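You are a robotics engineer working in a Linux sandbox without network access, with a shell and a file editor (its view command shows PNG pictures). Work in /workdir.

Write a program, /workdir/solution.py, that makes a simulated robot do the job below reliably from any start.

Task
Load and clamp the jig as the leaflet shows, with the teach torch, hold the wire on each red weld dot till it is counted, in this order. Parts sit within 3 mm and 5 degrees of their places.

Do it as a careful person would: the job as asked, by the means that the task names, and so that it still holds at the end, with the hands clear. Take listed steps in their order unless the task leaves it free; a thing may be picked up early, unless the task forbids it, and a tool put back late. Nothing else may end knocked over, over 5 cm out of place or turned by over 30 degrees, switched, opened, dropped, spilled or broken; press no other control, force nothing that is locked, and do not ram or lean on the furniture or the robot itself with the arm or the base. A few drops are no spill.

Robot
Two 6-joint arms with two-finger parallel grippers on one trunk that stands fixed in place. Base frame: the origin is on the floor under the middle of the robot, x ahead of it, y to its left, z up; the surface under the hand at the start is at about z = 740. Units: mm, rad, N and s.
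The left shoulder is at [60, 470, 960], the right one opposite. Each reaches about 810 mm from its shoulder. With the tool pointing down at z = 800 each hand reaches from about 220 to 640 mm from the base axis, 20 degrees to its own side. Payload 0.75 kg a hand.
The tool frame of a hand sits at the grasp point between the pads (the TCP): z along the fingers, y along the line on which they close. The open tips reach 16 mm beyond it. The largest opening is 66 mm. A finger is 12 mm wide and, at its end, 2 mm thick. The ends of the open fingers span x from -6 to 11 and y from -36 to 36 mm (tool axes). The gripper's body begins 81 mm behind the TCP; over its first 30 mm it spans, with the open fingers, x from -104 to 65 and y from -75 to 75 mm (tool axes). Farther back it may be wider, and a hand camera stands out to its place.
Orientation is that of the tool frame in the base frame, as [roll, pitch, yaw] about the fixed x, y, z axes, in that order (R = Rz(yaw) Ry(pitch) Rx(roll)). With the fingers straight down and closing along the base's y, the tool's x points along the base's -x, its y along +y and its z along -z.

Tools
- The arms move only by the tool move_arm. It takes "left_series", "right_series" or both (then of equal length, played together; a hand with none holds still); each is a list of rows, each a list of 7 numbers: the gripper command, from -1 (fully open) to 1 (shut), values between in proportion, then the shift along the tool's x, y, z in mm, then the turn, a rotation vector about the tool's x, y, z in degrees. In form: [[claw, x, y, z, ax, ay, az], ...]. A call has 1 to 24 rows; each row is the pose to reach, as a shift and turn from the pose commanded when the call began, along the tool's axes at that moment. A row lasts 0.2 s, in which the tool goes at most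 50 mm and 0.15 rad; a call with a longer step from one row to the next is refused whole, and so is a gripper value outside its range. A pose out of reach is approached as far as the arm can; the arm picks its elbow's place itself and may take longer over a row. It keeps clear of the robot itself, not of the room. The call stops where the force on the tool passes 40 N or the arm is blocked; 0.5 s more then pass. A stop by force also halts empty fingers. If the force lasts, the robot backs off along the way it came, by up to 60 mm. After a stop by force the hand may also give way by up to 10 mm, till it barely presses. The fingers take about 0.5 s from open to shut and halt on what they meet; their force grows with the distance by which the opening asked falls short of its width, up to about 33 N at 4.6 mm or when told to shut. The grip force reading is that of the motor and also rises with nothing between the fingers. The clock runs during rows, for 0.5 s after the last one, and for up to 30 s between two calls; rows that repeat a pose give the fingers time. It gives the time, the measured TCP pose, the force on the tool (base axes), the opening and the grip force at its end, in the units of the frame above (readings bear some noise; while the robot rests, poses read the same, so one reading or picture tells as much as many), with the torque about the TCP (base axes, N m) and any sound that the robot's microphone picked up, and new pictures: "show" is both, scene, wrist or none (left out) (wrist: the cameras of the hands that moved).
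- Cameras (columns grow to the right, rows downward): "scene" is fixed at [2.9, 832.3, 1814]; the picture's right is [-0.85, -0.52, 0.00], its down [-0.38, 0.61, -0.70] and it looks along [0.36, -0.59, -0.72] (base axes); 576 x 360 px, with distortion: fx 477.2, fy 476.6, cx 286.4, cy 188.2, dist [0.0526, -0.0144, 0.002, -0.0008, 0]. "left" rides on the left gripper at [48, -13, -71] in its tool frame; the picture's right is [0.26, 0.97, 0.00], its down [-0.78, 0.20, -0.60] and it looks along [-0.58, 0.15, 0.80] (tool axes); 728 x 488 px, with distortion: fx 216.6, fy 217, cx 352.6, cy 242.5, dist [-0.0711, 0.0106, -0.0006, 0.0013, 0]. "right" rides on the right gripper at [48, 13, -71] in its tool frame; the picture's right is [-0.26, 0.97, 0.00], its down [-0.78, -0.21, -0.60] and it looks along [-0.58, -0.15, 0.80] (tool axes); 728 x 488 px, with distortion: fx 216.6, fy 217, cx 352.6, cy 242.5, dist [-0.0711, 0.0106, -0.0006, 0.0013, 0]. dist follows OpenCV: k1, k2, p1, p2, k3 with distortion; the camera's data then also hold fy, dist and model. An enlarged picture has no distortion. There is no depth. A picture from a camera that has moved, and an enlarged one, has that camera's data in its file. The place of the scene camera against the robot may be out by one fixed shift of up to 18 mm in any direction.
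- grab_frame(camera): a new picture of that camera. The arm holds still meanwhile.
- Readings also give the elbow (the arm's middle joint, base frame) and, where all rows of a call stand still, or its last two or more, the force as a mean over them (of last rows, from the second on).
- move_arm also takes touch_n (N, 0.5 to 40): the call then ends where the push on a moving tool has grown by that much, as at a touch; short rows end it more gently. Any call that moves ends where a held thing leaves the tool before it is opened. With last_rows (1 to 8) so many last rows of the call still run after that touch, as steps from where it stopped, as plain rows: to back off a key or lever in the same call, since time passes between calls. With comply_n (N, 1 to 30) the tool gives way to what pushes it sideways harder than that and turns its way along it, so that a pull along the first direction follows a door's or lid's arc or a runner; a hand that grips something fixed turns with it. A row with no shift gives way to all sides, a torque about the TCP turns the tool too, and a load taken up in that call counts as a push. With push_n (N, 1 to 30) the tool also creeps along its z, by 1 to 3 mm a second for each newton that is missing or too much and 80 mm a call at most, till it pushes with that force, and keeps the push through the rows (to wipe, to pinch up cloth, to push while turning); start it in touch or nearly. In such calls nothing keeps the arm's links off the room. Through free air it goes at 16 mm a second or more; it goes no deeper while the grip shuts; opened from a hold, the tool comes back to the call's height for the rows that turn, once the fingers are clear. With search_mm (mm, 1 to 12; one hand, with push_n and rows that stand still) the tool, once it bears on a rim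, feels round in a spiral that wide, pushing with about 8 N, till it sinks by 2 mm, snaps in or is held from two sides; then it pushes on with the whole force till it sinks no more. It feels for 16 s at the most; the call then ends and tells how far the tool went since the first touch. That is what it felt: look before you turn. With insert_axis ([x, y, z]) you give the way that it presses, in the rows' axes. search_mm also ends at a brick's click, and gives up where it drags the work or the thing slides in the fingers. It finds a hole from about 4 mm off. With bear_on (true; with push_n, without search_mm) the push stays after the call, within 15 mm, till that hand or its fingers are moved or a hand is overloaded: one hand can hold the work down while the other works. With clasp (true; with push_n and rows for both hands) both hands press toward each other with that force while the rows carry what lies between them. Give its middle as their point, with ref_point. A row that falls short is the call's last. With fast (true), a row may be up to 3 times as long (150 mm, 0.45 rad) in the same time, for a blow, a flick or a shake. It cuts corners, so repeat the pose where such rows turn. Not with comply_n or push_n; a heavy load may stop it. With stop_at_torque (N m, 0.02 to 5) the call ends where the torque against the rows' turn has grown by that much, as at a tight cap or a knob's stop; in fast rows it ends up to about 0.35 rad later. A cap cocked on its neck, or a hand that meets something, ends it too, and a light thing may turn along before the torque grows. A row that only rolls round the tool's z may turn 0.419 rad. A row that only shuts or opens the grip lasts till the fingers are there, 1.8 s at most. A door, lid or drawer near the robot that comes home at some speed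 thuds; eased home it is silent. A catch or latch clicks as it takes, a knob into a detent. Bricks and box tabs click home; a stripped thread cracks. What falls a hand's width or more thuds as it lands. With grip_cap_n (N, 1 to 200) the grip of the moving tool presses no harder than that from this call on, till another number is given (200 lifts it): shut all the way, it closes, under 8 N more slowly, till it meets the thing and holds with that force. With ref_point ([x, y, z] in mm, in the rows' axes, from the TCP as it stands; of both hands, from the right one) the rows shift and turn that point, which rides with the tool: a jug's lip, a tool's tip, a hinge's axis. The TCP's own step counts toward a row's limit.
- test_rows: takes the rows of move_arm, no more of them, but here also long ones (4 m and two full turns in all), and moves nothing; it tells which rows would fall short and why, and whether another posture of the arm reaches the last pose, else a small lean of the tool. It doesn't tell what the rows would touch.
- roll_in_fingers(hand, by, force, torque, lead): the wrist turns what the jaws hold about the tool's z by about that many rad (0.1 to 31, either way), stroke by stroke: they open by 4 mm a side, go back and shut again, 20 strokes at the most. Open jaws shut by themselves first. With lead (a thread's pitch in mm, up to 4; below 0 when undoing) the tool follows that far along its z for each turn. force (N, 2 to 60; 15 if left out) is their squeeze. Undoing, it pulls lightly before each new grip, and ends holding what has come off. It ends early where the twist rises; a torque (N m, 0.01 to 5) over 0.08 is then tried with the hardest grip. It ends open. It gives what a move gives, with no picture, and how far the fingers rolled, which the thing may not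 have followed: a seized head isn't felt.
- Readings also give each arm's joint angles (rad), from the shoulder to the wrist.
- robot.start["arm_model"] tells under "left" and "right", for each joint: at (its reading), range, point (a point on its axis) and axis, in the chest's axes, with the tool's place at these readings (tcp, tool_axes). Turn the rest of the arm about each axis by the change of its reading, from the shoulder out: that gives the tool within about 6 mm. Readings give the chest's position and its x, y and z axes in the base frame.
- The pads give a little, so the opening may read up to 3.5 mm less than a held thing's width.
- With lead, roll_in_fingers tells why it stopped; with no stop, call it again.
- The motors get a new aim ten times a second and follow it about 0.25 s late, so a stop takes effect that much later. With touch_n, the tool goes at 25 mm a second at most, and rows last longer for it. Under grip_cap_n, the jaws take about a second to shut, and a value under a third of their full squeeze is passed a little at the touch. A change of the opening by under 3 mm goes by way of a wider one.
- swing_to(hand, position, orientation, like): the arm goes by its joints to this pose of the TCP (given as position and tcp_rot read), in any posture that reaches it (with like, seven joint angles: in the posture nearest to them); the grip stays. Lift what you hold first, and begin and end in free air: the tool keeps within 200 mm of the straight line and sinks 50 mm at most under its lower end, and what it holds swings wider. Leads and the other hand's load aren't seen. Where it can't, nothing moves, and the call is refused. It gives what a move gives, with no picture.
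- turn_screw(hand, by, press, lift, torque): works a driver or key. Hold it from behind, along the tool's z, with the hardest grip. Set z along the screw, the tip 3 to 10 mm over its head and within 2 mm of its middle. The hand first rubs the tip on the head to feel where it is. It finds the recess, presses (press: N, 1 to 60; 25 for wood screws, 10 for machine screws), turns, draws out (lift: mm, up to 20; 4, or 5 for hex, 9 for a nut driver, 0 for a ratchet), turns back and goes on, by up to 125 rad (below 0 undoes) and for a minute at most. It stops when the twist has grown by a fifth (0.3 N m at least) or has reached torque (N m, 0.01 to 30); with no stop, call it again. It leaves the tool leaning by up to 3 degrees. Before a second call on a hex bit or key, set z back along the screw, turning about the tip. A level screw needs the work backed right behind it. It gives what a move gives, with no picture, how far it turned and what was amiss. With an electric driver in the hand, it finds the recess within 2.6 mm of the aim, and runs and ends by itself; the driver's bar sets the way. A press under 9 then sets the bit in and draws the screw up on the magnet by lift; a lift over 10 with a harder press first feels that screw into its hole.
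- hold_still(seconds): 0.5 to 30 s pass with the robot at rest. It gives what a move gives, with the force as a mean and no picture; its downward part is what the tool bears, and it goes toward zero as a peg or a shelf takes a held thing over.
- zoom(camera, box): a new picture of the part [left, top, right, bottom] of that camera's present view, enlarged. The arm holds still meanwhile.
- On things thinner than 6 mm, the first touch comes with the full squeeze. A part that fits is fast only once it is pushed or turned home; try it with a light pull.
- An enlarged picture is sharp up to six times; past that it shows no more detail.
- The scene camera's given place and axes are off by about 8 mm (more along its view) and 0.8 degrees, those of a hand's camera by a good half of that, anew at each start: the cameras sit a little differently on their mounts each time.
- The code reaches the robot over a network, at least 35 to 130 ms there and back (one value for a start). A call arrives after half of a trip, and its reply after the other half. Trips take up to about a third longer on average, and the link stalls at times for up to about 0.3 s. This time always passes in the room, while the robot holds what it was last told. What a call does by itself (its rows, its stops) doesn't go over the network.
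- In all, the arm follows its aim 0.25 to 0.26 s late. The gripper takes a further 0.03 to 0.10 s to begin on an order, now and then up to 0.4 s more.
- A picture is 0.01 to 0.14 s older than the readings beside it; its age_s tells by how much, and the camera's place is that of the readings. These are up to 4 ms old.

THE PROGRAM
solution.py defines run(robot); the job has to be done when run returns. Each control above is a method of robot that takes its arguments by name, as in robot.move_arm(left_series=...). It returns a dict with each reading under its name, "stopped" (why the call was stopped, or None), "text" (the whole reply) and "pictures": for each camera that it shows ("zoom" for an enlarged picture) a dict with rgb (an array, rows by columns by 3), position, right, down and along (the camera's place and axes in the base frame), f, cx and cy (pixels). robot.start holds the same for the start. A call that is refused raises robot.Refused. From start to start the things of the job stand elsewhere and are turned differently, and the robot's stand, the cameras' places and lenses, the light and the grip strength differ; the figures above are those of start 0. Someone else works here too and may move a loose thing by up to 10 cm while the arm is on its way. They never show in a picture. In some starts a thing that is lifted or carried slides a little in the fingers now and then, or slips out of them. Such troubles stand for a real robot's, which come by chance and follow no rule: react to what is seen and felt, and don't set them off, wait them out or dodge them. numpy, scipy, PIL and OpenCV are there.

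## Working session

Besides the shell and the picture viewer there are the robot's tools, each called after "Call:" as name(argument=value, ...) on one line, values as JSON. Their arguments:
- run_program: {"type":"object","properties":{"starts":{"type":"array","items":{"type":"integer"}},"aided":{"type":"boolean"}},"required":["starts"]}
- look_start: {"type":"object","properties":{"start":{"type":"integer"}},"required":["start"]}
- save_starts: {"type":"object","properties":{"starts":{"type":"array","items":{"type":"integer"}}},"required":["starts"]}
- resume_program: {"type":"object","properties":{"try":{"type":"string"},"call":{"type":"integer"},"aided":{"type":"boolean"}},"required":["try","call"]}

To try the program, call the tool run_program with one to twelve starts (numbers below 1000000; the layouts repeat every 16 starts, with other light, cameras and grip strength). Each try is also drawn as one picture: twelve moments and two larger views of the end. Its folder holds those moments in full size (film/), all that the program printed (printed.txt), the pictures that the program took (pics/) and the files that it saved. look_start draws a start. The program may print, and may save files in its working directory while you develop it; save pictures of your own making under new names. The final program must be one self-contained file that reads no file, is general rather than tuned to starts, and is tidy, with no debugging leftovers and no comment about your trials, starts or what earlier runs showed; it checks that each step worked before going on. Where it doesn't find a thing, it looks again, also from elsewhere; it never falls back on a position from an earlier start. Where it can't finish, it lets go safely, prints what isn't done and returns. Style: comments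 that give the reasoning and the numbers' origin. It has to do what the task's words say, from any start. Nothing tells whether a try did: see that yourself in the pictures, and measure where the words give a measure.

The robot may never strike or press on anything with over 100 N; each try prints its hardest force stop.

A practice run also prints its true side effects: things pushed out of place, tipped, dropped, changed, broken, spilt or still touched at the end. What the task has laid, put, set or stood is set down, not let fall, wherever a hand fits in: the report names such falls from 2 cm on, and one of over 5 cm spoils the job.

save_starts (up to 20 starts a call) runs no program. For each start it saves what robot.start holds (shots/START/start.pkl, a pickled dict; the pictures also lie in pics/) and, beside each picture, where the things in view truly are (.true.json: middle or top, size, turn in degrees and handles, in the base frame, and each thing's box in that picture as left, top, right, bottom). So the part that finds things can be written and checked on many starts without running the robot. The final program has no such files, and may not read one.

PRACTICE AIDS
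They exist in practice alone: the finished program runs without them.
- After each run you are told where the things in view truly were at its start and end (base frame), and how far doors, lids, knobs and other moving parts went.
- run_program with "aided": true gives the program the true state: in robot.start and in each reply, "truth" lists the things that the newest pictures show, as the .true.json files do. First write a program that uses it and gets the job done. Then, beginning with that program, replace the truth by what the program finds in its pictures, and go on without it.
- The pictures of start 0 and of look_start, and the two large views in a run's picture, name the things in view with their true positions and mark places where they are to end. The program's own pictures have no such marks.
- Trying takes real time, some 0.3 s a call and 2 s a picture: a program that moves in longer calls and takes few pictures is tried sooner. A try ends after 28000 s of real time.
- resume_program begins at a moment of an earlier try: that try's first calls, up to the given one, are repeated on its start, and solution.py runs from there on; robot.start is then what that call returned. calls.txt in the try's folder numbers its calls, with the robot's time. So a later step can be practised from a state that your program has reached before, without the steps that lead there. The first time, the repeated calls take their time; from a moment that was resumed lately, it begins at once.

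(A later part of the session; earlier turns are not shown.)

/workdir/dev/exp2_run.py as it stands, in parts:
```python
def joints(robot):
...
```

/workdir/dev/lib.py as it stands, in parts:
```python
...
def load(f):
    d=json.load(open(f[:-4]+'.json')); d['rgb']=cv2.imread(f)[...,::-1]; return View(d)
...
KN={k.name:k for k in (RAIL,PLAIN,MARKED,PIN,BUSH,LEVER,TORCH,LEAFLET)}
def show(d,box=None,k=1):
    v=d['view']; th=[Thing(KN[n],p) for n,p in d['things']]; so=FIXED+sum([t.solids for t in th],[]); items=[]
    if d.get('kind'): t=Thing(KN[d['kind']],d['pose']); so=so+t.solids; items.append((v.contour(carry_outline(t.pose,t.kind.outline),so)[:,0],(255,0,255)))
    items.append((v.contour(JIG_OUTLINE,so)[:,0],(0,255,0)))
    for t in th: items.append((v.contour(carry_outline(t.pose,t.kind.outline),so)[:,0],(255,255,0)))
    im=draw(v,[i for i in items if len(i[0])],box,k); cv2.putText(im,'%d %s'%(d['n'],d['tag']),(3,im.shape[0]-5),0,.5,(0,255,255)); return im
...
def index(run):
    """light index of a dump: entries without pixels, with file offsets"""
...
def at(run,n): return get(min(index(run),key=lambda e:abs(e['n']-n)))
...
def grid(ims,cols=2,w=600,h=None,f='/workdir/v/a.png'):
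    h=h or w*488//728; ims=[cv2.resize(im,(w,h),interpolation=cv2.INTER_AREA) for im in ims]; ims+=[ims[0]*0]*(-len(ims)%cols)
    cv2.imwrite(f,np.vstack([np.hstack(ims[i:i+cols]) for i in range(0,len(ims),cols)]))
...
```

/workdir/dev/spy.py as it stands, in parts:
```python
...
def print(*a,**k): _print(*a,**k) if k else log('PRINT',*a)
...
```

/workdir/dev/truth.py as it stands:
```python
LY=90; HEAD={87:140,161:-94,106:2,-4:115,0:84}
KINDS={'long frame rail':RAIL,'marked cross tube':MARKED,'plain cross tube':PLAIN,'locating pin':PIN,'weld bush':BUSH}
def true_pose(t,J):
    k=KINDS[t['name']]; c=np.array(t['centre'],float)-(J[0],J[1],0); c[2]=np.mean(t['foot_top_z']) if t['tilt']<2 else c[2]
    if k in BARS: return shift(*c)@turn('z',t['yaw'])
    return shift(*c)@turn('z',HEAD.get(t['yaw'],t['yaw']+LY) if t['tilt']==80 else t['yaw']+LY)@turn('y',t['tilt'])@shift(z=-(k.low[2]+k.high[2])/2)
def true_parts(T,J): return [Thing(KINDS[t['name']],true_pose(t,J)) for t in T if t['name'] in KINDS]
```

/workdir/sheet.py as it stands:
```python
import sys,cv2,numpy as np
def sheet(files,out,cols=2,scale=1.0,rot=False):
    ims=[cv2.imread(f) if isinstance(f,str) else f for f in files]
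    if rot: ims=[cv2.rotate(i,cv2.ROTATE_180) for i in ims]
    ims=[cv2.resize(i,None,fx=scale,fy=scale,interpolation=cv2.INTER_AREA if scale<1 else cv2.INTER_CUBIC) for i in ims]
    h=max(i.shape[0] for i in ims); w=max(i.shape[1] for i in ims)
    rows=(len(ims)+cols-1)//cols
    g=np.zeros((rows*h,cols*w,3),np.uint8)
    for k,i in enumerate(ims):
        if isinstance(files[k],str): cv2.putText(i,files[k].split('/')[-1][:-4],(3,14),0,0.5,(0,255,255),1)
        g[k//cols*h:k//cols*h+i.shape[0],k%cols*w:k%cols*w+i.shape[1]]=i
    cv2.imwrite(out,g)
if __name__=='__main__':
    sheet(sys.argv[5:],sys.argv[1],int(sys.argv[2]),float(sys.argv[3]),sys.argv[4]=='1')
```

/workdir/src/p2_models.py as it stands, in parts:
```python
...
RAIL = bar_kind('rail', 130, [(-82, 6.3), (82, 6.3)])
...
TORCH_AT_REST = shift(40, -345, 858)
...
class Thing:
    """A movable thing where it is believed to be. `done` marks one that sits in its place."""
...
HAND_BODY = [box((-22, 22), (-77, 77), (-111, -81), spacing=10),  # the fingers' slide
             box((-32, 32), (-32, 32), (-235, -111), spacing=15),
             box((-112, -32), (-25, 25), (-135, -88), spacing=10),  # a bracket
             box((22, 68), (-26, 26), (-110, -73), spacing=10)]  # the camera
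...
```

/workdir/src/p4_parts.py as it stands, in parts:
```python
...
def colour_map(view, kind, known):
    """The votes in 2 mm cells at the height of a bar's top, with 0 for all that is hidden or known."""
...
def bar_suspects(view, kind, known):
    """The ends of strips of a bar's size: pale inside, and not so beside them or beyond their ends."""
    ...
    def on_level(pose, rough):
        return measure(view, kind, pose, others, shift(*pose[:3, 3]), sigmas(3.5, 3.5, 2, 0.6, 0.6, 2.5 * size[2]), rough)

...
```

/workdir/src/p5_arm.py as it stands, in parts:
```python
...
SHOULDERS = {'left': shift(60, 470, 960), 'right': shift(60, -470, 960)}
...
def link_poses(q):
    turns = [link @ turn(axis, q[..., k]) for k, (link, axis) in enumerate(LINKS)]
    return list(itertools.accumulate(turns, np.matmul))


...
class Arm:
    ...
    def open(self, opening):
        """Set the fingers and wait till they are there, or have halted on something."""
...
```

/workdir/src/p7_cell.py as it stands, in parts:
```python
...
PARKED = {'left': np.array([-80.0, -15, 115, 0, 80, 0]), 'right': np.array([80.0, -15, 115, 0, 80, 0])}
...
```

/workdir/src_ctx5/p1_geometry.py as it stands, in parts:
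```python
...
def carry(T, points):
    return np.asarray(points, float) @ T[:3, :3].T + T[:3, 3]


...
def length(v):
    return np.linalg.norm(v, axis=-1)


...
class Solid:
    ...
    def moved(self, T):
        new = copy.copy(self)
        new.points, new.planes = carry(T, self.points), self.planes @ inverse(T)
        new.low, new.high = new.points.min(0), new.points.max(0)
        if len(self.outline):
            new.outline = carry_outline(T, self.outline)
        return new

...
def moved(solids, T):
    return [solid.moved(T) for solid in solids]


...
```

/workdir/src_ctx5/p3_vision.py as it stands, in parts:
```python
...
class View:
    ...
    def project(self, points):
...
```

View /workdir/v/a.png

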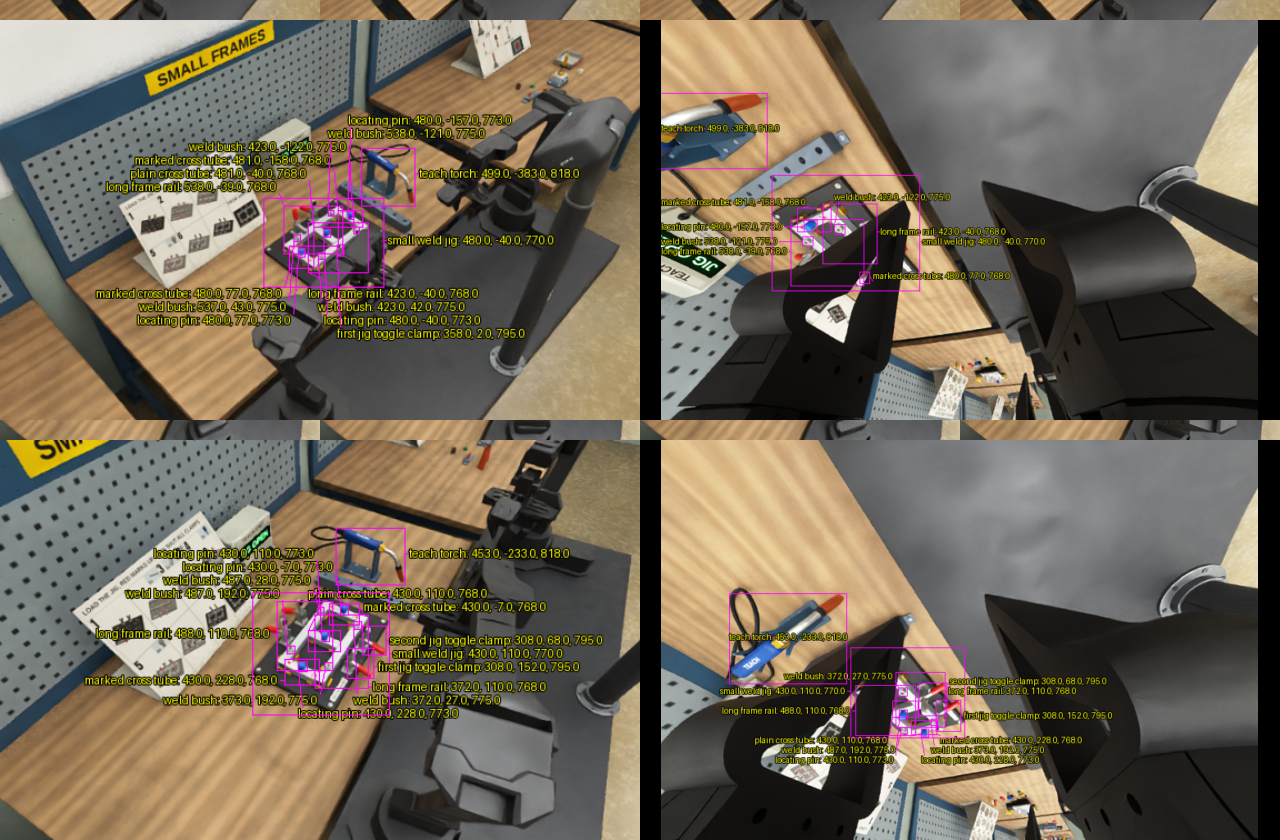

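```bash
cd /workdir/dev && export OMP_NUM_THREADS=1 OPENBLAS_NUM_THREADS=1; python3 - <<'E'
from lib import *
for run,ns in (('013_start26',(516,517,520,529)),('013_start29',(222,224,226,228,230))):
  for nm,n,aim0,q0,aims,q,held,F,pose in pickle.load(open(f'/workdir/runs/{run}/joints.pkl','rb')):
    if n in ns: L=[SHOULDERS[nm]@l for l in link_poses(q)]; print(n,q.round(),'wrist',L[4][:3,3].round(),'tcp',L[5][:3,3].round(),'aimwrist',(SHOULDERS[nm]@link_poses(aims[-1])[4])[:3,3].round())
L=[SHOULDERS['left']@l for l in link_poses(PARKED['left'])]; print([l[:3,3].round() for l in L[2:]])
R=[]
for run in sorted(glob.glob('/workdir/runs/01[03]*')):
    try: J=pickle.load(open(run+'/joints.pkl','rb'))
    except Exception: continue
    for nm,n,aim0,q0,aims,q,held,F,pose in J:
        w=(SHOULDERS[nm]@link_poses(q)[4])[:3,3]; R.append((length(w[:2]).round(),length(w[:2]-(108,200 if nm=='right' else -200)).round(),run[-11:],n,nm,tuple(w.round().tolist())))
seen=set()
for r in sorted(R)[:200]:
    k=(r[2],r[3]//25)
    if k not in seen and len(seen)<9: seen.add(k); print(*r)
E
cat ../src/p4_parts.py
```

```text
516 [ 80.  39.  87. -40.  55. -78.] wrist [141.   2. 978.] tcp [249.   3. 810.] aimwrist [141.   6. 969.]
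517 [ 80.  39.  87. -40.  55. -78.] wrist [141.   2. 978.] tcp [249.   3. 809.] aimwrist [138.   7. 941.]
520 [ 80.  39.  87. -40.  54. -78.] wrist [142.   1. 976.] tcp [249.   5. 808.] aimwrist [136.   2. 928.]
529 [ 81.  40.  86. -43.  53. -75.] wrist [139.   4. 978.] tcp [250.  16. 812.] aimwrist [136.   4. 921.]
222 [ 78.  32. 100. -51.  51. -61.] wrist [151. -49. 982.] tcp [274. -48. 826.] aimwrist [153. -44. 946.]
224 [ 78.  32. 101. -51.  51. -60.] wrist [150. -51. 982.] tcp [273. -48. 825.] aimwrist [153. -44. 946.]
226 [ 78.  32. 101. -51.  51. -61.] wrist [149. -50. 982.] tcp [273. -49. 825.] aimwrist [153. -44. 946.]
228 [ 78.  31. 101. -51.  51. -60.] wrist [150. -51. 982.] tcp [274. -49. 825.] aimwrist [153. -44. 946.]
230 [ 78.  31. 101. -51.  51. -60.] wrist [150. -51. 982.] tcp [274. -49. 825.] aimwrist [150. -48. 915.]
[array([  57.,  490., 1265.]), array([  91.,  296., 1230.]), array([ 108.,  199., 1213.]), array([ 108.,  199., 1013.])]
14.0 219.0 /010_start1 128 left (14.0, -2.0, 1056.0)
20.0 212.0 /010_start1 150 left (19.0, -7.0, 1053.0)
48.0 237.0 013_start29 241 right (39.0, -27.0, 1005.0)
129.0 186.0 /010_start1 96 left (128.0, -15.0, 1114.0)
138.0 199.0 013_start26 522 right (138.0, 4.0, 982.0)
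138.0 199.0 013_start26 526 right (138.0, 4.0, 980.0)
152.0 307.0 010_start13 1158 right (107.0, -107.0, 1030.0)
155.0 199.0 /010_start1 16 left (155.0, -6.0, 1053.0)
158.0 252.0 013_start29 222 right (151.0, -49.0, 982.0)


# ------------------------------------------------------------------ recognising parts

SURE = 0.55  # the share of support that shows a part; a wrong outline gets about a third
# Pale things that are no parts; the last are the plate's bolts and label, and the rack's screws.
DECOYS = [TEACH_UNIT, *CLAMP_BASES, *[turned([(7, 0), (7, 4)]).moved(shift(*bolt)) for bolt in BOLTS],
          box((-118, -88), (62, 150), (PLATE, PLATE + 1), spacing=20),
          *[box((x - 7, x + 7), (-242, -227), (TABLE, TABLE + 7)) for x in (-175, 155)]]


def rested(kind, pose):
    """The nearest pose in which a part rests on the bench or on the plate."""
    rest = max(kind.rests, key=lambda rest: rest[2, :3] @ pose[2, :3])
    level = PLATE if JIG_PLATE.distance(np.r_[pose[:2, 3], TABLE + 8]) < 0 else TABLE
    return shift(*pose[:2, 3], level) @ turn('z', heading((pose @ inverse(rest))[:3, 0])) @ rest


def levelled(kind, pose):
    """A peg looks the same however it is spun. When it leans, its y is kept level."""
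    if kind in PEGS and 10 < tilt(pose[:3, 2]) < 170:
        return shift(*pose[:3, 3]) @ turn('z', heading(pose[:3, 2])) @ turn('y', tilt(pose[:3, 2]))
    return pose


def distance_between(kind, one, other):
    """How far a part's ends are apart in two poses; for a bar, those of its top face."""
    ends = [(0, 0, 0), (0, 0, kind.high[2])] if kind in PEGS else [kind.high * (x, 0, 1) for x in (-1, 1)]
    return min(length(carry(one @ spin, ends) - carry(other, ends)).max() for spin in kind.spins)


def colour_votes(view, kind):
    """From -1 to 1 for each pixel: whether it has the colour of this kind of part's top.

    The wood's red is the measure of the light. A pin's blue passes its red by 0.65 of that or more,
    the rack's by 0.25. Steel seen from above is a grey of 0.9 or more, all else of less than 0.75.
    """
    red, _, blue = np.moveaxis(view.rgb, 2, 0)
    light = np.median(np.r_[red[(blue < 0.8 * red) & (blue > 0.3 * red) & (red > 60)], 160])
    excess = (blue - red) / light - 0.45 if kind is PIN else (1.5 * view.rgb.min(2) - 0.5 * view.rgb.max(2)) / light - 0.75
    return np.float32(np.clip(excess / 0.12, -1, 1))


def colour_map(view, kind, known):
    """The votes in 2 mm cells at the height of a bar's top, with 0 for all that is hidden or known."""
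    votes, covered = colour_votes(view, kind), np.zeros(view.rgb.shape[:2], np.uint8)
    for solid in view.hand + known + DECOYS:
        ahead = solid.points[unit(solid.points - view.eye) @ view.pose[:3, 2] > 0.3]
        if len(ahead):
            cv2.fillConvexPoly(covered, cv2.convexHull(np.int32(view.project(ahead).round())), 1)
    votes[cv2.dilate(covered, np.ones((3, 3))) > 0] = 0
    points = combinations(np.arange(-250, 320, 2), np.arange(-640, 640, 2), [TABLE + 25]).T.reshape(285, 640, 3)
    return sample(votes, view.project(points)) * (view.frames(points) & (tilt(unit(view.eye - points)) < 66)), points


def contrast(votes, inside, *outsides):
    """For each cell, from -1 to 1, how far the votes are for the area inside and against the others."""
    kernel = 0.65 * inside / inside.sum() - 0.35 * np.mean([outside / outside.sum() for outside in outsides], 0)
    scores = cv2.filter2D(votes, -1, np.float32(kernel), borderType=cv2.BORDER_CONSTANT)
    scores[:22] = 0  # the pale floor shows beside the front edge of the bench
    return scores


def peg_suspects(view, kind, known):
    """Points on the sight lines of patches like a peg's head, or like the glint along a fallen bush."""
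    votes, points = colour_map(view, kind, known)
    x, y = np.mgrid[-24:25:2, -24:25:2]
    radius = np.hypot(x, y)
    scores = [contrast(votes, radius < 9, abs(radius - 19) < 4)]
    for way in circle(16)[:8] if kind is BUSH else []:
        across = abs(y * way[0] - x * way[1])
        scores.append(contrast(votes, (across < 3) & (radius < 14), (across > 9) & (radius < 20), radius > 22) - 0.2)
    return [points[[i], j] for i, j in peaks(np.max(scores, 0), 9, 0.42)[:8]]


def bar_suspects(view, kind, known):
    """The ends of strips of a bar's size: pale inside, and not so beside them or beyond their ends."""
    votes, points = colour_map(view, kind, known)
    half, ways, scores = kind.high[0], circle(90)[:45], []
    x, y = np.mgrid[-half // 2 - 13:half // 2 + 14, -half // 2 - 13:half // 2 + 14] * 2
    for way in ways:
        along, across = abs(x * way[0] + y * way[1]) - half, abs(y * way[0] - x * way[1])
        scores.append(contrast(votes, (along < 0) & (across < 11), (along < 0) & (abs(across - 19) < 4),
                               (abs(along - 14) < 6) & (across < 10)))
    best = np.argmax(scores, 0)
    return [points[i, j] + np.outer((-half, half), ways[best[i, j]])
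            for i, j in peaks(np.max(scores, 0), 10, 0.6)[:6]]


def peg_poses(kind, eye, ends):
    """Poses with the coloured patch on this sight line: first in every rest, then propped up."""
    upright, lying, inverted = kind.rests

    def on_line(rest, yaw, level):
        pose = shift(z=level) @ turn('z', yaw) @ rest
        anchor = carry(pose, (0, 0, 11 if kind is PIN or rest is upright else -3))
        return shift(*eye + (ends[0] - eye) * (eye - anchor)[2] / (eye - ends[0])[2] - anchor) @ pose

    ways = [(upright, 0), (inverted, 0)] + [(lying, yaw) for yaw in range(0, 360, 15)]
    poses = [on_line(*way, level) for way in ways for level in (TABLE, PLATE, PLATE + 12, FRAME)]
    yield [pose for pose in poses if abs(rested(kind, pose) - pose).max() < 1] or poses[:2]
    yield poses


def bar_poses(kind, eye, ends):
    """Poses with the top's ends on these sight lines: on the bench, then propped up, then also rolled."""
    def on_lines(levels, roll):
        a, b = eye + (ends - eye) * ((eye[2] - 25 - np.array(levels)) / (eye - ends)[:, 2])[:, None]
        top = shift(*(a + b) / 2) @ turn('z', heading(b - a)) @ turn('y', tilt(unit(b - a)) - 90)
        return top @ turn('x', roll) @ shift(z=-12.5)

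    yield on_lines((TABLE, TABLE), 0) @ shift(*combinations((-14, 0, 14), (-10, 0, 10)))
    for rolls in ([0], [-25, 25]):
        yield [on_lines(levels, roll) for levels in TABLE + combinations(*[range(0, 61, 15)] * 2).T for roll in rolls]


def best_fit(view, kind, poses, others):
    """The best match of a part that lies within a centimetre or so of one of these poses."""
    size = np.degrees(1 / np.maximum(length(kind.corners[:, None] * (1 - np.eye(3))).max(0), 25))  # per mm

    def on_level(pose, rough):
        return measure(view, kind, pose, others, shift(*pose[:3, 3]), sigmas(3.5, 3.5, 2, 0.6, 0.6, 2.5 * size[2]), rough)

    ranked = sorted((on_level(pose, True) for pose in poses), key=lambda fit: -fit.evidence)
    best = max((on_level(fit.pose, False) for fit in ranked[:4]), key=lambda fit: fit.evidence)
    # It may lie askew; and which face of a bar is up shows only in the holes and marks.
    for roll in (0, 90, 180, 270) if kind in BARS else [0]:
        pose = best.pose @ turn('x', roll)
        fit = measure(view, kind, pose, others, pose, sigmas(3, 3, 3, *3 * size) / (9 if roll else 1))
        if fit.evidence > best.evidence + 3 + (0 if roll else 0.15 * abs(best.evidence)):
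            best = fit
    best.pose = levelled(kind, best.pose)
    return best


def settled(view, kind, pose, rest):
    """A picture tells a part's distance only to a twentieth; its resting on something tells it better."""
    middle = kind.solids[0].high * (0, 0, kind in PEGS)
    sight = carry(pose, middle) - view.eye
    stretch = (carry(rest, middle) - view.eye)[2] / sight[2] - 1
    rest = shift(*carry(pose, middle) + sight * stretch - carry(rest, middle)) @ rest
    likely = abs(stretch) < 0.025 + 4 / length(sight) and distance_between(kind, shift(*sight * stretch) @ pose, rest) < 4
    return rest if likely else pose


def is_whole(view, kind, fit, others):
    """Whether a match is of a whole part, and not of a piece of some other thing."""
    if fit.share < SURE or len(fit.contour) < 20:
        return False
    body = kind.solids[0].moved(fit.pose)
    shown = view.shows(body.points[body.points[:, 2] > body.points[:, 2].mean()], others).mean()
    if kind in PEGS:
        return shown > 0.6
    beyond = fit.contour[:, 0, 0] / (kind.high[0] - 0.5)
    ends = [np.mean(fit.support[end]) for end in (beyond > 1, beyond < -1) if end.sum() > 3]
    return shown > 0.65 and len(ends) > (kind is not RAIL) and min(ends) > 0.4


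def identify(view, kinds, ends, others, thorough):
    """The part of one of these kinds that a suspect is, or None. Propped-up ones take long to try."""
    found = []
    for poses in (peg_poses if kinds[0] in PEGS else bar_poses)(kinds[0], view.eye, ends):
        found += [(best_fit(view, kind, poses, others), kind) for kind in kinds]
        # Marks down, a marked tube looks like the plain one: that has the first claim.
        fit, kind = max(found, key=lambda pair: pair[0].evidence + 3 * (pair[1] is PLAIN))
        if fit.share > 0.75 or not thorough:
            break
    identify.fit=fit
    pose = settled(view, kind, fit.pose, rested(kind, fit.pose))
    return Thing(kind, pose) if is_whole(view, kind, fit, others) else None


def is_gone(view, part, others):
    """Whether the place of a part's top is in plain view and lacks its colour."""
    body = part.solids[0]
    top = body.points[body.points[:, 2] > body.high[2] - 3]
    top = 0.7 * top + 0.3 * top.mean(0)
    near = length(part.place - view.eye) < 320 and tilt(unit(view.eye - part.place)) < 50
    return near and view.shows(top, others).all() and sample(colour_votes(view, part.kind), view.project(top)).max() < -0.5
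```

```bash
cd /workdir/dev && export OMP_NUM_THREADS=1 OPENBLAS_NUM_THREADS=1; python3 - <<'E'
from lib import *
I=index('013_start25')
print([(e['n'],e['tag'][:4]) for e in I if e['n']<60 and e['tag']!='zoom'])
grid([show(at('013_start25',n)) for n in (10,25,26,50,94,151)],3,520)
E
```

```text
[(10, 'look'), (25, 'look'), (32, 'look'), (38, 'look'), (46, 'look'), (50, 'look'), (55, 'look'), (59, 'look')]
```

View /workdir/v/a.png

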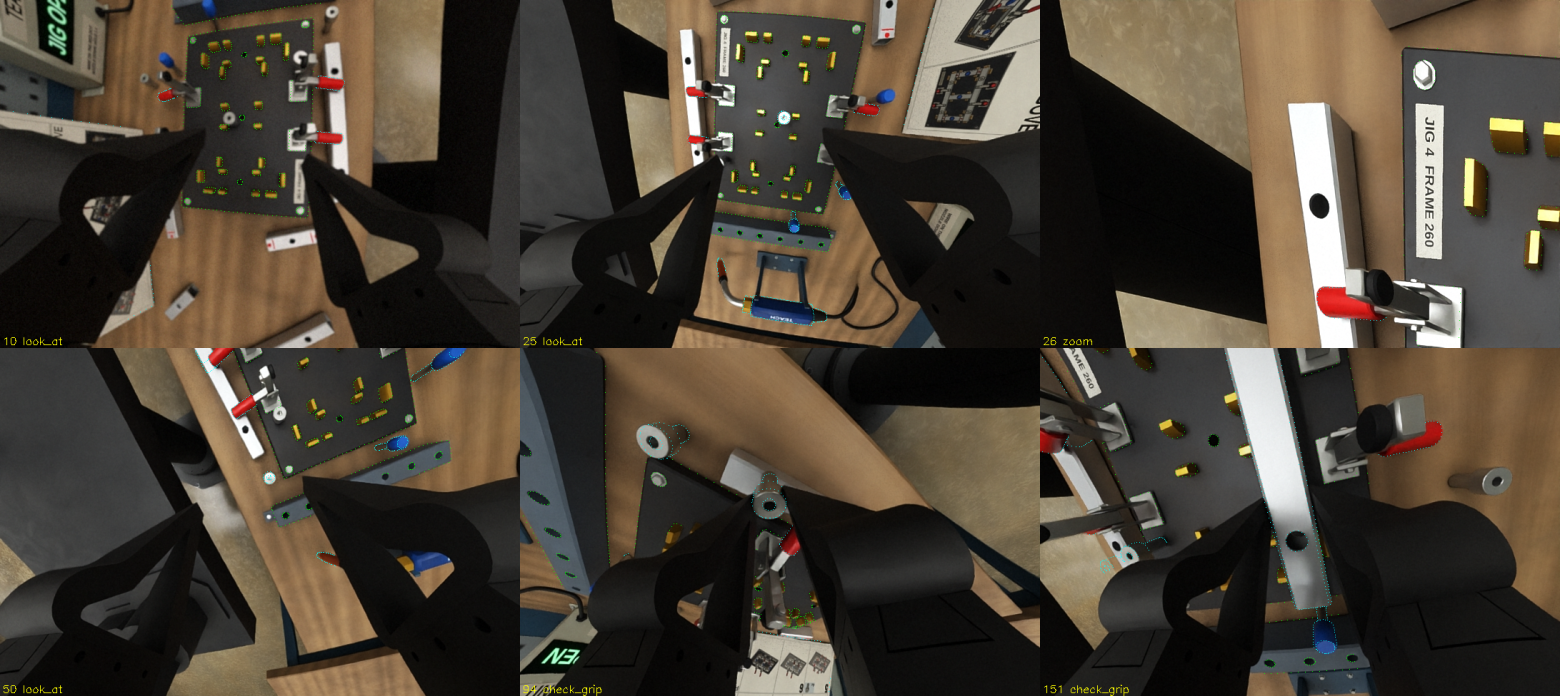

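```bash
cd /workdir/dev && export OMP_NUM_THREADS=1 OPENBLAS_NUM_THREADS=1; python3 - <<'E'
from lib import *
for run,ns in (('013_start26',(516,529)),('013_start29',(222,230))):
  for nm,n,aim0,q0,aims,q,held,F,pose in pickle.load(open(f'/workdir/runs/{run}/joints.pkl','rb')):
    if n in ns:
        T=SHOULDERS[nm]@link_poses(q)[5]; print(n,[(s.low.round().tolist(),s.points[(s.points@(1,0,1)).argmin()].round().tolist()) for s in moved(HAND_BODY[2:],T)])
J=np.array([480,-140,0]); k=728/520
v=at('013_start25',50)['view']
for z in (800,833,860,880): print(z,(v.on_level(np.array([(72,0),(172,195),(236,316)])*k,z)+J).round().tolist())
v=at('013_start25',10)['view']
for z in (800,833,860,880): print(z,(v.on_level(np.array([(422,20),(437,150),(452,260)])*k,z)+J).round().tolist())
for n in (10,25):
    d=at('013_start25',n); th=[Thing(KN[a],p) for a,p in d['things']]; so=sum([t.solids for t in th],[])
    print(n,[e.round().tolist() for e in bar_suspects(d['view'],RAIL,so)])
    old=peaks
    import lib
    lib.peaks=lambda s,a,b:(print('  top',[(s[i,j].round(2),2*i-250,2*j-640) for i,j in old(s,a,0.4)[:4]]),old(s,a,b))[1]
    bar_suspects(d['view'],RAIL,so); lib.peaks=old
    votes,_=colour_map(d['view'],RAIL,so); cv2.imwrite(f'/tmp/m{n}.png',(votes*127+128)[::-1,::-1])
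cv2.imwrite('/workdir/v/a.png',np.hstack([cv2.imread('/tmp/m10.png'),cv2.imread('/tmp/m25.png')]))
E
```

```text
516 [([81.0, -27.0, 823.0], [106.0, 23.0, 823.0]), ([207.0, -23.0, 882.0], [227.0, 29.0, 882.0])]
529 [([81.0, -19.0, 822.0], [107.0, 33.0, 824.0]), ([206.0, -17.0, 884.0], [226.0, 38.0, 886.0])]
222 [([101.0, -69.0, 824.0], [130.0, -59.0, 824.0]), ([221.0, -83.0, 894.0], [244.0, -77.0, 894.0])]
230 [([100.0, -71.0, 823.0], [129.0, -60.0, 823.0]), ([220.0, -84.0, 893.0], [243.0, -78.0, 893.0])]
800 [[133.0, 5.0, 800.0], [115.0, -337.0, 800.0], [73.0, -712.0, 800.0]]
833 [[158.0, -33.0, 833.0], [142.0, -331.0, 833.0], [106.0, -658.0, 833.0]]
860 [[179.0, -64.0, 860.0], [165.0, -326.0, 860.0], [133.0, -613.0, 860.0]]
880 [[194.0, -86.0, 880.0], [182.0, -322.0, 880.0], [153.0, -580.0, 880.0]]
800 [[227.0, -252.0, 800.0], [205.0, -80.0, 800.0], [175.0, 64.0, 800.0]]
833 [[253.0, -223.0, 833.0], [234.0, -76.0, 833.0], [208.0, 48.0, 833.0]]
860 [[274.0, -199.0, 860.0], [257.0, -72.0, 860.0], [236.0, 34.0, 860.0]]
880 [[289.0, -181.0, 880.0], [275.0, -70.0, 880.0], [256.0, 24.0, 880.0]]
10 []
  top [(np.float32(0.56), np.int64(-160), np.int64(10)), (np.float32(0.47), np.int64(-156), np.int64(-42))]
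25 []
  top [(np.float32(0.6), np.int64(-160), np.int64(12))][ WARN:0@1.219] global loadsave.cpp:1063 imwrite_ Unsupported depth image for selected encoder is fallbacked to CV_8U.
```

View /workdir/v/a.png

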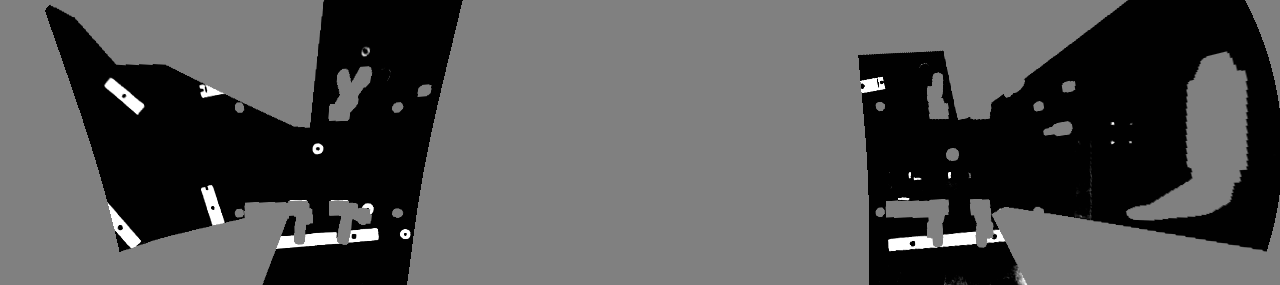

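```bash
cd /workdir/dev && export OMP_NUM_THREADS=1 OPENBLAS_NUM_THREADS=1; sed -n '/^class View/,$p' ../src/p3_vision.py | sed -n '1,215p'; python3 - <<'E'
from lib import *
def crop(run,n,pts,k,pose=None):
    d=at(run,n)
    if pose is not None: d['things']=[(a,pose if a=='torch' else p) for a,p in d['things']]
    P=dict(d['things'])['torch']; c=d['view'].project(carry(P,[pts]))[0]; w,h=int(250/k),int(200/k)
    c=np.clip(c,(w,h),d['view'].size-(w,h)).astype(int)
    return show(d,(c[0]-w,c[1]-h,c[0]+w,c[1]+h),k)
grid([crop('013_start16',646,(-10,0,0),1.3,TORCH_AT_REST),crop('013_start16',656,(-35,0,0),2),crop('013_start25',25,(-30,0,-30),2,TORCH_AT_REST),crop('013_start26',721,(-100,0,-40),1.2),crop('013_start26',737,(-80,0,-40),1.2),crop('013_start16',687,(-145,0,-80),3)],3,500,400)
E
```

```text
class View:
    """A picture, its camera's pose, and the solids of the hand that stand in its way."""

    def __init__(self, picture):
        self.rgb = np.asarray(picture['rgb'], np.float32)
        self.size = np.array(self.rgb.shape[1::-1])
        self.focal = np.array([picture['f'], picture.get('fy', picture['f'])])
        self.middle = np.array([picture['cx'], picture['cy']]) - 0.5  # given from the pixel's corner
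        self.dist = np.array(picture.get('dist', np.zeros(5)), float)
        self.pose = shift(*picture['position'])
        axes = np.array([picture['right'], picture['down'], picture['along']]).T
        self.pose[:3, :3] = Rotation.from_matrix(axes).as_matrix()
        self.hand, self.gradients = [], {}

    @property
    def eye(self):
        return self.pose[:3, 3]

    def project(self, points):
        seen = carry(inverse(self.pose), points)
        x, y = (np.clip(seen[..., k] / np.maximum(seen[..., 2], 1e-3), -9, 9) for k in (0, 1))
        k1, k2, p1, p2, k3 = self.dist
        r2 = x * x + y * y
        gain = 1 + r2 * (k1 + r2 * (k2 + r2 * k3))
        bent = np.stack([x * gain + 2 * p1 * x * y + p2 * (r2 + 2 * x * x),
                         y * gain + 2 * p2 * x * y + p1 * (r2 + 2 * y * y)], -1)
        return bent * self.focal + self.middle

    def rays(self, pixels):
        flat = ((np.array(pixels, float) - self.middle) / self.focal).reshape(-1, 1, 2)
        flat = cv2.undistortPointsIter(flat, np.eye(3), self.dist, None, None, (3, 40, 1e-7))
        return unit(np.c_[flat[:, 0], np.ones(len(flat))]) @ self.pose[:3, :3].T

    def on_level(self, pixels, z):
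        rays = self.rays(pixels)
        return self.eye + rays * ((z - self.eye[2]) / np.minimum(rays[:, 2], -1e-3))[:, None]

    def frames(self, points):
        pixels = self.project(points)
        return ((pixels > 3) & (pixels < self.size - 4)).all(-1)

    def shows(self, points, solids):
        shown, solids = self.frames(points), self.hand + solids
        lows, highs = bounds(solids)
        # Only a sight line through the sphere about a solid needs a closer look.
        offsets, radii = (lows + highs) / 2 - self.eye, length(highs - lows) / 2
        near = (offsets @ unit(points - self.eye).T) ** 2 > (length(offsets) ** 2 - radii ** 2)[:, None]
        for i in np.flatnonzero(near.any(1)):
            doubtful = shown & near[i]
            shown[doubtful] = ~solids[i].hides(points[doubtful], self.eye)
        return shown

    def contour(self, outline, solids):
        """The samples that this camera sees as a silhouette or as a ring, about 2 px apart."""
        sight = unit(self.eye - outline[:, 0])
        one, other = (outline[:, 2] * sight).sum(1), (outline[:, 3] * sight).sum(1)
        lit = (outline[:, 4] != PALE).any(1) | (outline[:, 2, 2] > 0.6)  # metal is pale only from above
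        outline = outline[(one * other < 0) | ((one == other) & (one > 0.15) & lit)]
        outline = outline[self.shows(outline[:, 0], solids)]
        cells = (self.project(outline[:, 0]) / 2).astype(int)
        return outline[np.unique(cells, axis=0, return_index=True)[1]]

    def linearise(self, contour, about):
        """Pixels, outward normals, and how the pixels move with a step of the frame `about`."""
        points = contour[:, 0]
        pixels = self.project(points)
        slope = np.stack([self.project(points + e * 0.01) - pixels for e in np.eye(3)], -1) * 100
        normals = unit(np.einsum('nij,nj->ni', slope, contour[:, 1]))[:, ::-1] * (1, -1)
        outward = np.einsum('nij,nj->ni', slope, contour[:, 2] + contour[:, 3])
        flat = (contour[:, 2] == contour[:, 3]).all(1)
        outward[flat] = np.einsum('nij,nj->ni', slope, np.cross(contour[:, 1], contour[:, 2]))[flat]
        normals *= np.sign((normals * outward).sum(1))[:, None]
        axes, arms = about[:3, :3].T, points - about[:3, 3]
        motion = [arms * 0 + a for a in axes] + [np.radians(np.cross(a, arms)) for a in axes]
        return pixels, normals, slope @ np.stack(motion, -1)

    def support(self, pixels, normals, tones, blur):
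        """From -1 to 1: whether edges run as these normals say. Grain and clutter give 0 on average."""
        if blur not in self.gradients:
            smooth = cv2.GaussianBlur(self.rgb, (0, 0), blur) * 1.25 * np.hypot(blur, 1)  # a step's height
            self.gradients[blur] = [cv2.Sobel(smooth.astype(np.float32), -1, k, 1 - k, ksize=1) for k in (1, 0)]
        right, down = (sample(gradient, pixels) for gradient in self.gradients[blur])
        (x, y), tones = np.float32(normals.T[..., None]), np.float32(tones)
        across = np.maximum(edge_strength(-right * x - down * y, tones), 0) ** 2
        along = edge_strength(right * y - down * x, tones) ** 2
        return (across - along) / (across + along + 14 ** 2)


def edge_strength(fall, tones):
    """How strongly a fall of colour, from inside to outside, speaks for an edge of these tones."""
    change = 1.2 * np.einsum('...i,...i', fall, fall) - 0.3 * fall.sum(-1) ** 2  # glints have no hue
    return np.where(tones.any(-1), np.einsum('...i,...i', fall, tones), np.sqrt(abs(change)))


class Match:
    """A fitted step, what the picture says of it, and how well the picture's edges support it."""

    def __init__(self, step=np.zeros(6), contour=np.zeros((0, 5, 3)), support=(), information=np.zeros((6, 6))):
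        self.step, self.contour, self.support, self.information = step, contour, support, information
        weights = sample_weights(contour)
        self.share = weights @ support / (weights.sum() + 1)
        # Even a wrong outline can be pushed about till a third of it is supported.
        self.evidence = np.sum(support - 0.4 * weights) if len(contour) else -np.inf


def sample_weights(contour):
    """Bare metal often mirrors its background so well that its edge does not show."""
    return np.where(contour[:, 4].any(1), 1, 0.4)


def search(view, contour, about, spread, trials):
    """The step of `about` that lays a contour best on edges: a grid over 3 sigma of `spread`."""
    stride = 1 + len(contour) // 110
    pixels, normals, motion = view.linearise(contour[::stride], about)
    root = np.linalg.cholesky(spread)
    _, sizes, ways = np.linalg.svd((motion @ root).reshape(-1, 6) / np.sqrt(len(pixels)), full_matrices=False)
    pitch = 1.25
    while np.prod(2 * np.round(3 * sizes / pitch) + 1) > trials:
        pitch *= 1.25
    counts = np.round(3 * sizes / pitch).astype(int)
    grid = combinations(*[np.arange(-n, n + 1) * 3 / max(n, 1) for n in counts]).T
    steps = grid @ ways @ root.T
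    places = pixels + (steps @ motion.reshape(-1, 6).T).reshape(len(steps), -1, 2)
    scores = view.support(places, normals, contour[::stride, 4], 0.6 * pitch).mean(1) - 0.004 * (grid ** 2).sum(1)
    return steps[scores.argmax()], pitch


def match(view, outline, own, others, about, spread, rough=False):
    """Fit an outline to the picture by a step of the frame `about`, of covariance `spread`.

    The solids `own` move with the outline, `others` stay; both may hide parts of it.
    """
    def contour_at(step):
        T = about @ to_pose(step) @ inverse(about)
        seen = view.contour(carry_outline(T, outline), moved(own, T) + others)
        return carry_outline(inverse(T), seen)

    contour = contour_at(np.zeros(6))
    if len(contour) < 8:
        return Match()
    step, pitch = search(view, contour, about, spread, 600 if rough else 4000)
    prior = np.linalg.inv(spread)
    for k, reach in enumerate([2 + 1.5 * pitch, 2 + pitch, 3, 2.5, 2, 2, 2][:4 if rough else 7]):
        if k in (0, 3) and not rough:
            contour = contour_at(step)
            if len(contour) < 8:
                return Match()
        frame = about @ to_pose(step)
        pixels, normals, motion = view.linearise(carry_outline(frame @ inverse(about), contour), frame)
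        across = np.arange(-reach - 1, reach + 1.01, 0.25)
        colours = sample(view.rgb, pixels[:, None] + across[:, None] * normals[:, None])
        strength = np.maximum(edge_strength(colours[:, :-6] - colours[:, 6:], contour[:, 4:]), 0)
        peak = (strength[:, 1:-1] >= strength[:, :-2]) & (strength[:, 1:-1] > strength[:, 2:])
        strength, across = strength[:, 1:-1], across[4:-4]
        best = (strength * peak * np.exp(-(across / reach) ** 2)).argmax(1)
        top = (strength * peak)[np.arange(len(best)), best]
        crest = np.maximum(strength - 0.75 * top[:, None], 1e-9) * (abs(across - across[best, None]) < 1.1)
        miss = crest @ across / crest.sum(1)
        # Grain is about 4 grey levels; a clear edge is good to 0.6 px; far misses are other things.
        weight = top ** 2 / (top ** 2 + 12 ** 2) / (1 + (miss / (0.3 * reach)) ** 2) ** 2 / 0.6 ** 2
        slope = np.einsum('ni,nij->nj', normals, motion)
        information = slope.T * weight @ slope
        change = np.linalg.solve(information + prior, slope.T * weight @ miss - prior @ step)
        step = to_step(to_pose(step) @ to_pose(change))
    # The models are true to 0.3 mm.
    slack = 0.3 * length(slope[:, :3])
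    support = view.support(pixels + normals * np.clip(miss, -slack, slack)[:, None], normals, contour[:, 4], 0.75)
    return Match(step, contour, support, information)


def blobs(mask, least):
    _, _, stats, centres = cv2.connectedComponentsWithStats(mask.astype(np.uint8))
    return centres[1:][stats[1:, cv2.CC_STAT_AREA] >= least]


def brass_blobs(view):
    """Brass lacks blue far more than the bench's wood does, and has more green than the red grips."""
    red, green, blue = np.moveaxis(view.rgb, 2, 0)
    return blobs(((green - blue) / (green + blue + 20) > 0.27) & (green > 0.55 * red), 5)


def from_above(view, z, xs, ys):
    """The picture laid on the level z: rows run along x, columns along y."""
    points = combinations(xs, ys, [z]).T
    return sample(view.rgb, view.project(points).reshape(len(xs), len(ys), 2)), points


def jig_guesses(view):
    """Places in the robot's frame at which the picture shows the stops' pattern, best first."""
    xs, ys = np.arange(100, 900, 2.0), np.arange(-700, 700, 2.0)
    _, green, blue = np.moveaxis(from_above(view, PLATE + 7, xs, ys)[0], 2, 0)
    pattern = np.zeros((101, 161), np.float32)
    for stop in STOPS:
        (i, j), (k, l) = np.round([stop.low[:2] / 2, stop.high[:2] / 2]).astype(int) + (50, 80)
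        pattern[i:k + 1, j:l + 1] = 1
    score = cv2.matchTemplate((green - blue) / (green + blue + 20),
                              cv2.GaussianBlur(pattern, (0, 0), 1.5), cv2.TM_CCOEFF_NORMED)
    return [shift(xs[i + 50], ys[j + 80]) for i, j in peaks(score, 15, 0.15)[:3]]


def peaks(score, apart, least):
    """The cells of a map's local maxima, highest first."""
    highest = cv2.dilate(score, np.ones((2 * apart + 1,) * 2, np.uint8))
    cells = np.argwhere((score == highest) & (score > least))
    return cells[np.argsort(-score[tuple(cells.T)])]


def align_with_stops(view):
    """Correct a camera's pose that is degrees off: each two blobs vote for a turn onto two stops."""
    stops, pixels = np.array([stop.points.mean(0) for stop in STOPS]), brass_blobs(view)
    if len(pixels) < 8:
        return False
    seen, known, ranges = view.rays(pixels), unit(stops - view.eye), length(stops - view.eye)
    pairs = np.argwhere(seen @ known.T > np.cos(np.radians(10)))
    if len(pairs) < 8:
```

View /workdir/v/a.png

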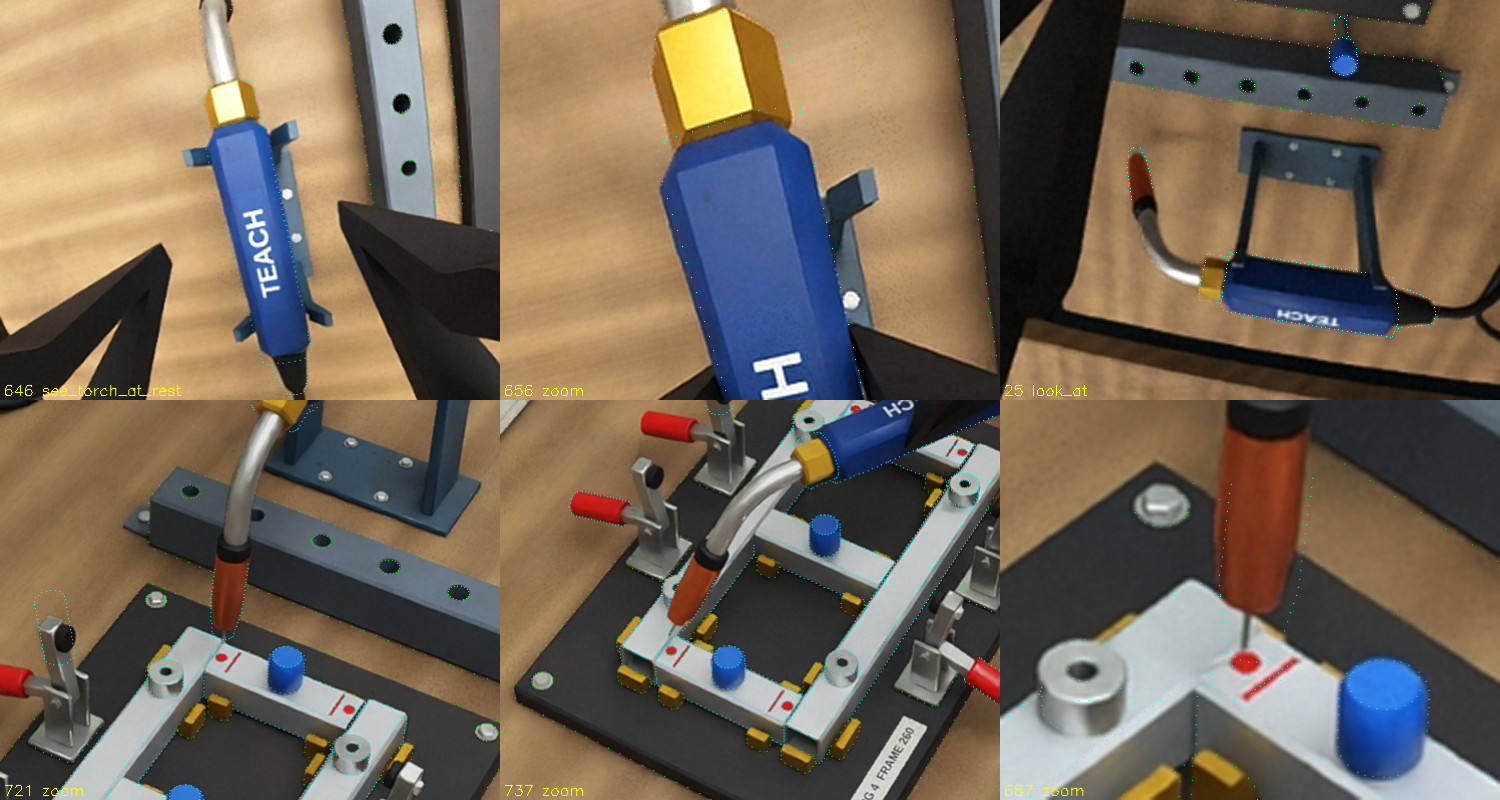

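```bash
cd /workdir/dev && ls -t *.py | tr '\n' ' '; sed -n '/^def locate_camera/,$p' ../src/p3_vision.py; cat $(ls -t fit*.py | head -1)
```

```text
fr.py lib.py j.py harness.py tmp.py b_id.py exp4_run.py spy.py b_grip.py t3.py truth.py b_ly.py lying.py b_scene.py b_sus.py b_cal.py fitlever.py mock.py exp3_run.py ed.py scenes.py exp2_run.py exp1_run.py exp1.py layouts.py fitarm.py fitbench.py fitfinger.py meas.py poses.py fitjig.py cam.py base.py def locate_camera(view, others, spread):
    """Fit a camera to the jig. Gives the match, its step now being the camera's own, or None."""
    before = view.pose
    for rough in (False, True):
        view.pose = before
        # A grid search is sure up to about a degree; beyond that the blobs come first.
        if align_with_stops(view) if rough else spread.diagonal()[3:].max() < 1:
            fit = match(view, JIG_OUTLINE, FIXED, others, view.pose,
                        sigmas(3, 3, 3, 0.6, 0.6, 0.4) if rough else spread)
            if fit.share > 0.5 and len(fit.contour) > 70:
                view.pose = view.pose @ inverse(to_pose(fit.step))
                fit.step = to_step(inverse(before) @ view.pose)
                return fit
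    view.pose = before
    return None


def measure(view, kind, pose, others, about, spread, rough=False):
    """Fit a thing that is thought to be at a pose. The match's `pose` is where it is seen."""
    fit = match(view, carry_outline(pose, kind.outline), moved(kind.solids, pose), others, about, spread, rough)
    fit.pose, fit.contour = about @ to_pose(fit.step) @ inverse(about) @ pose, carry_outline(inverse(pose), fit.contour)
    return fit
import sys,re; sys.path.insert(0,'/workdir/dev'); from lib import *
L=[]
for s in (0,2,6,10,13):
    run=f'010_start{s}'
    for l in open(f'/workdir/runs/{run}/log.txt'):
        m=re.match(r'\[(\d+) \d+\] lever \((-?1), (-?1)\).*\[(.*)\]',l)
        if m: L.append((run,int(m[1]),(int(m[2]),int(m[3])),min(map(float,m[4].split(',')))))
if __name__=='__main__':
    R=[]
    for run,n,q,ang in L:
        d=at(run,n); P=lever_pose(q,ang); f=measure(d['view'],LEVER,P,FIXED,P,sigmas(3,1,3,.1,.1,.1)); print(run[9:],n,q,ang,'%.2f'%f.share,f.step[:3],end=' | ')
    ims=[]
    for i in (3,20,27,34):
        run,n,q,ang=L[i]; d=at(run,n); v=d['view']; ims.append(draw(v,[(carry(lever_pose(q,ang),LEVER.points),(255,255,0)),(np.concatenate([s.points for s in CLAMP_BASES]),(0,255,0))]))
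    sheet(ims,'/workdir/v/a.png',2,1)
```

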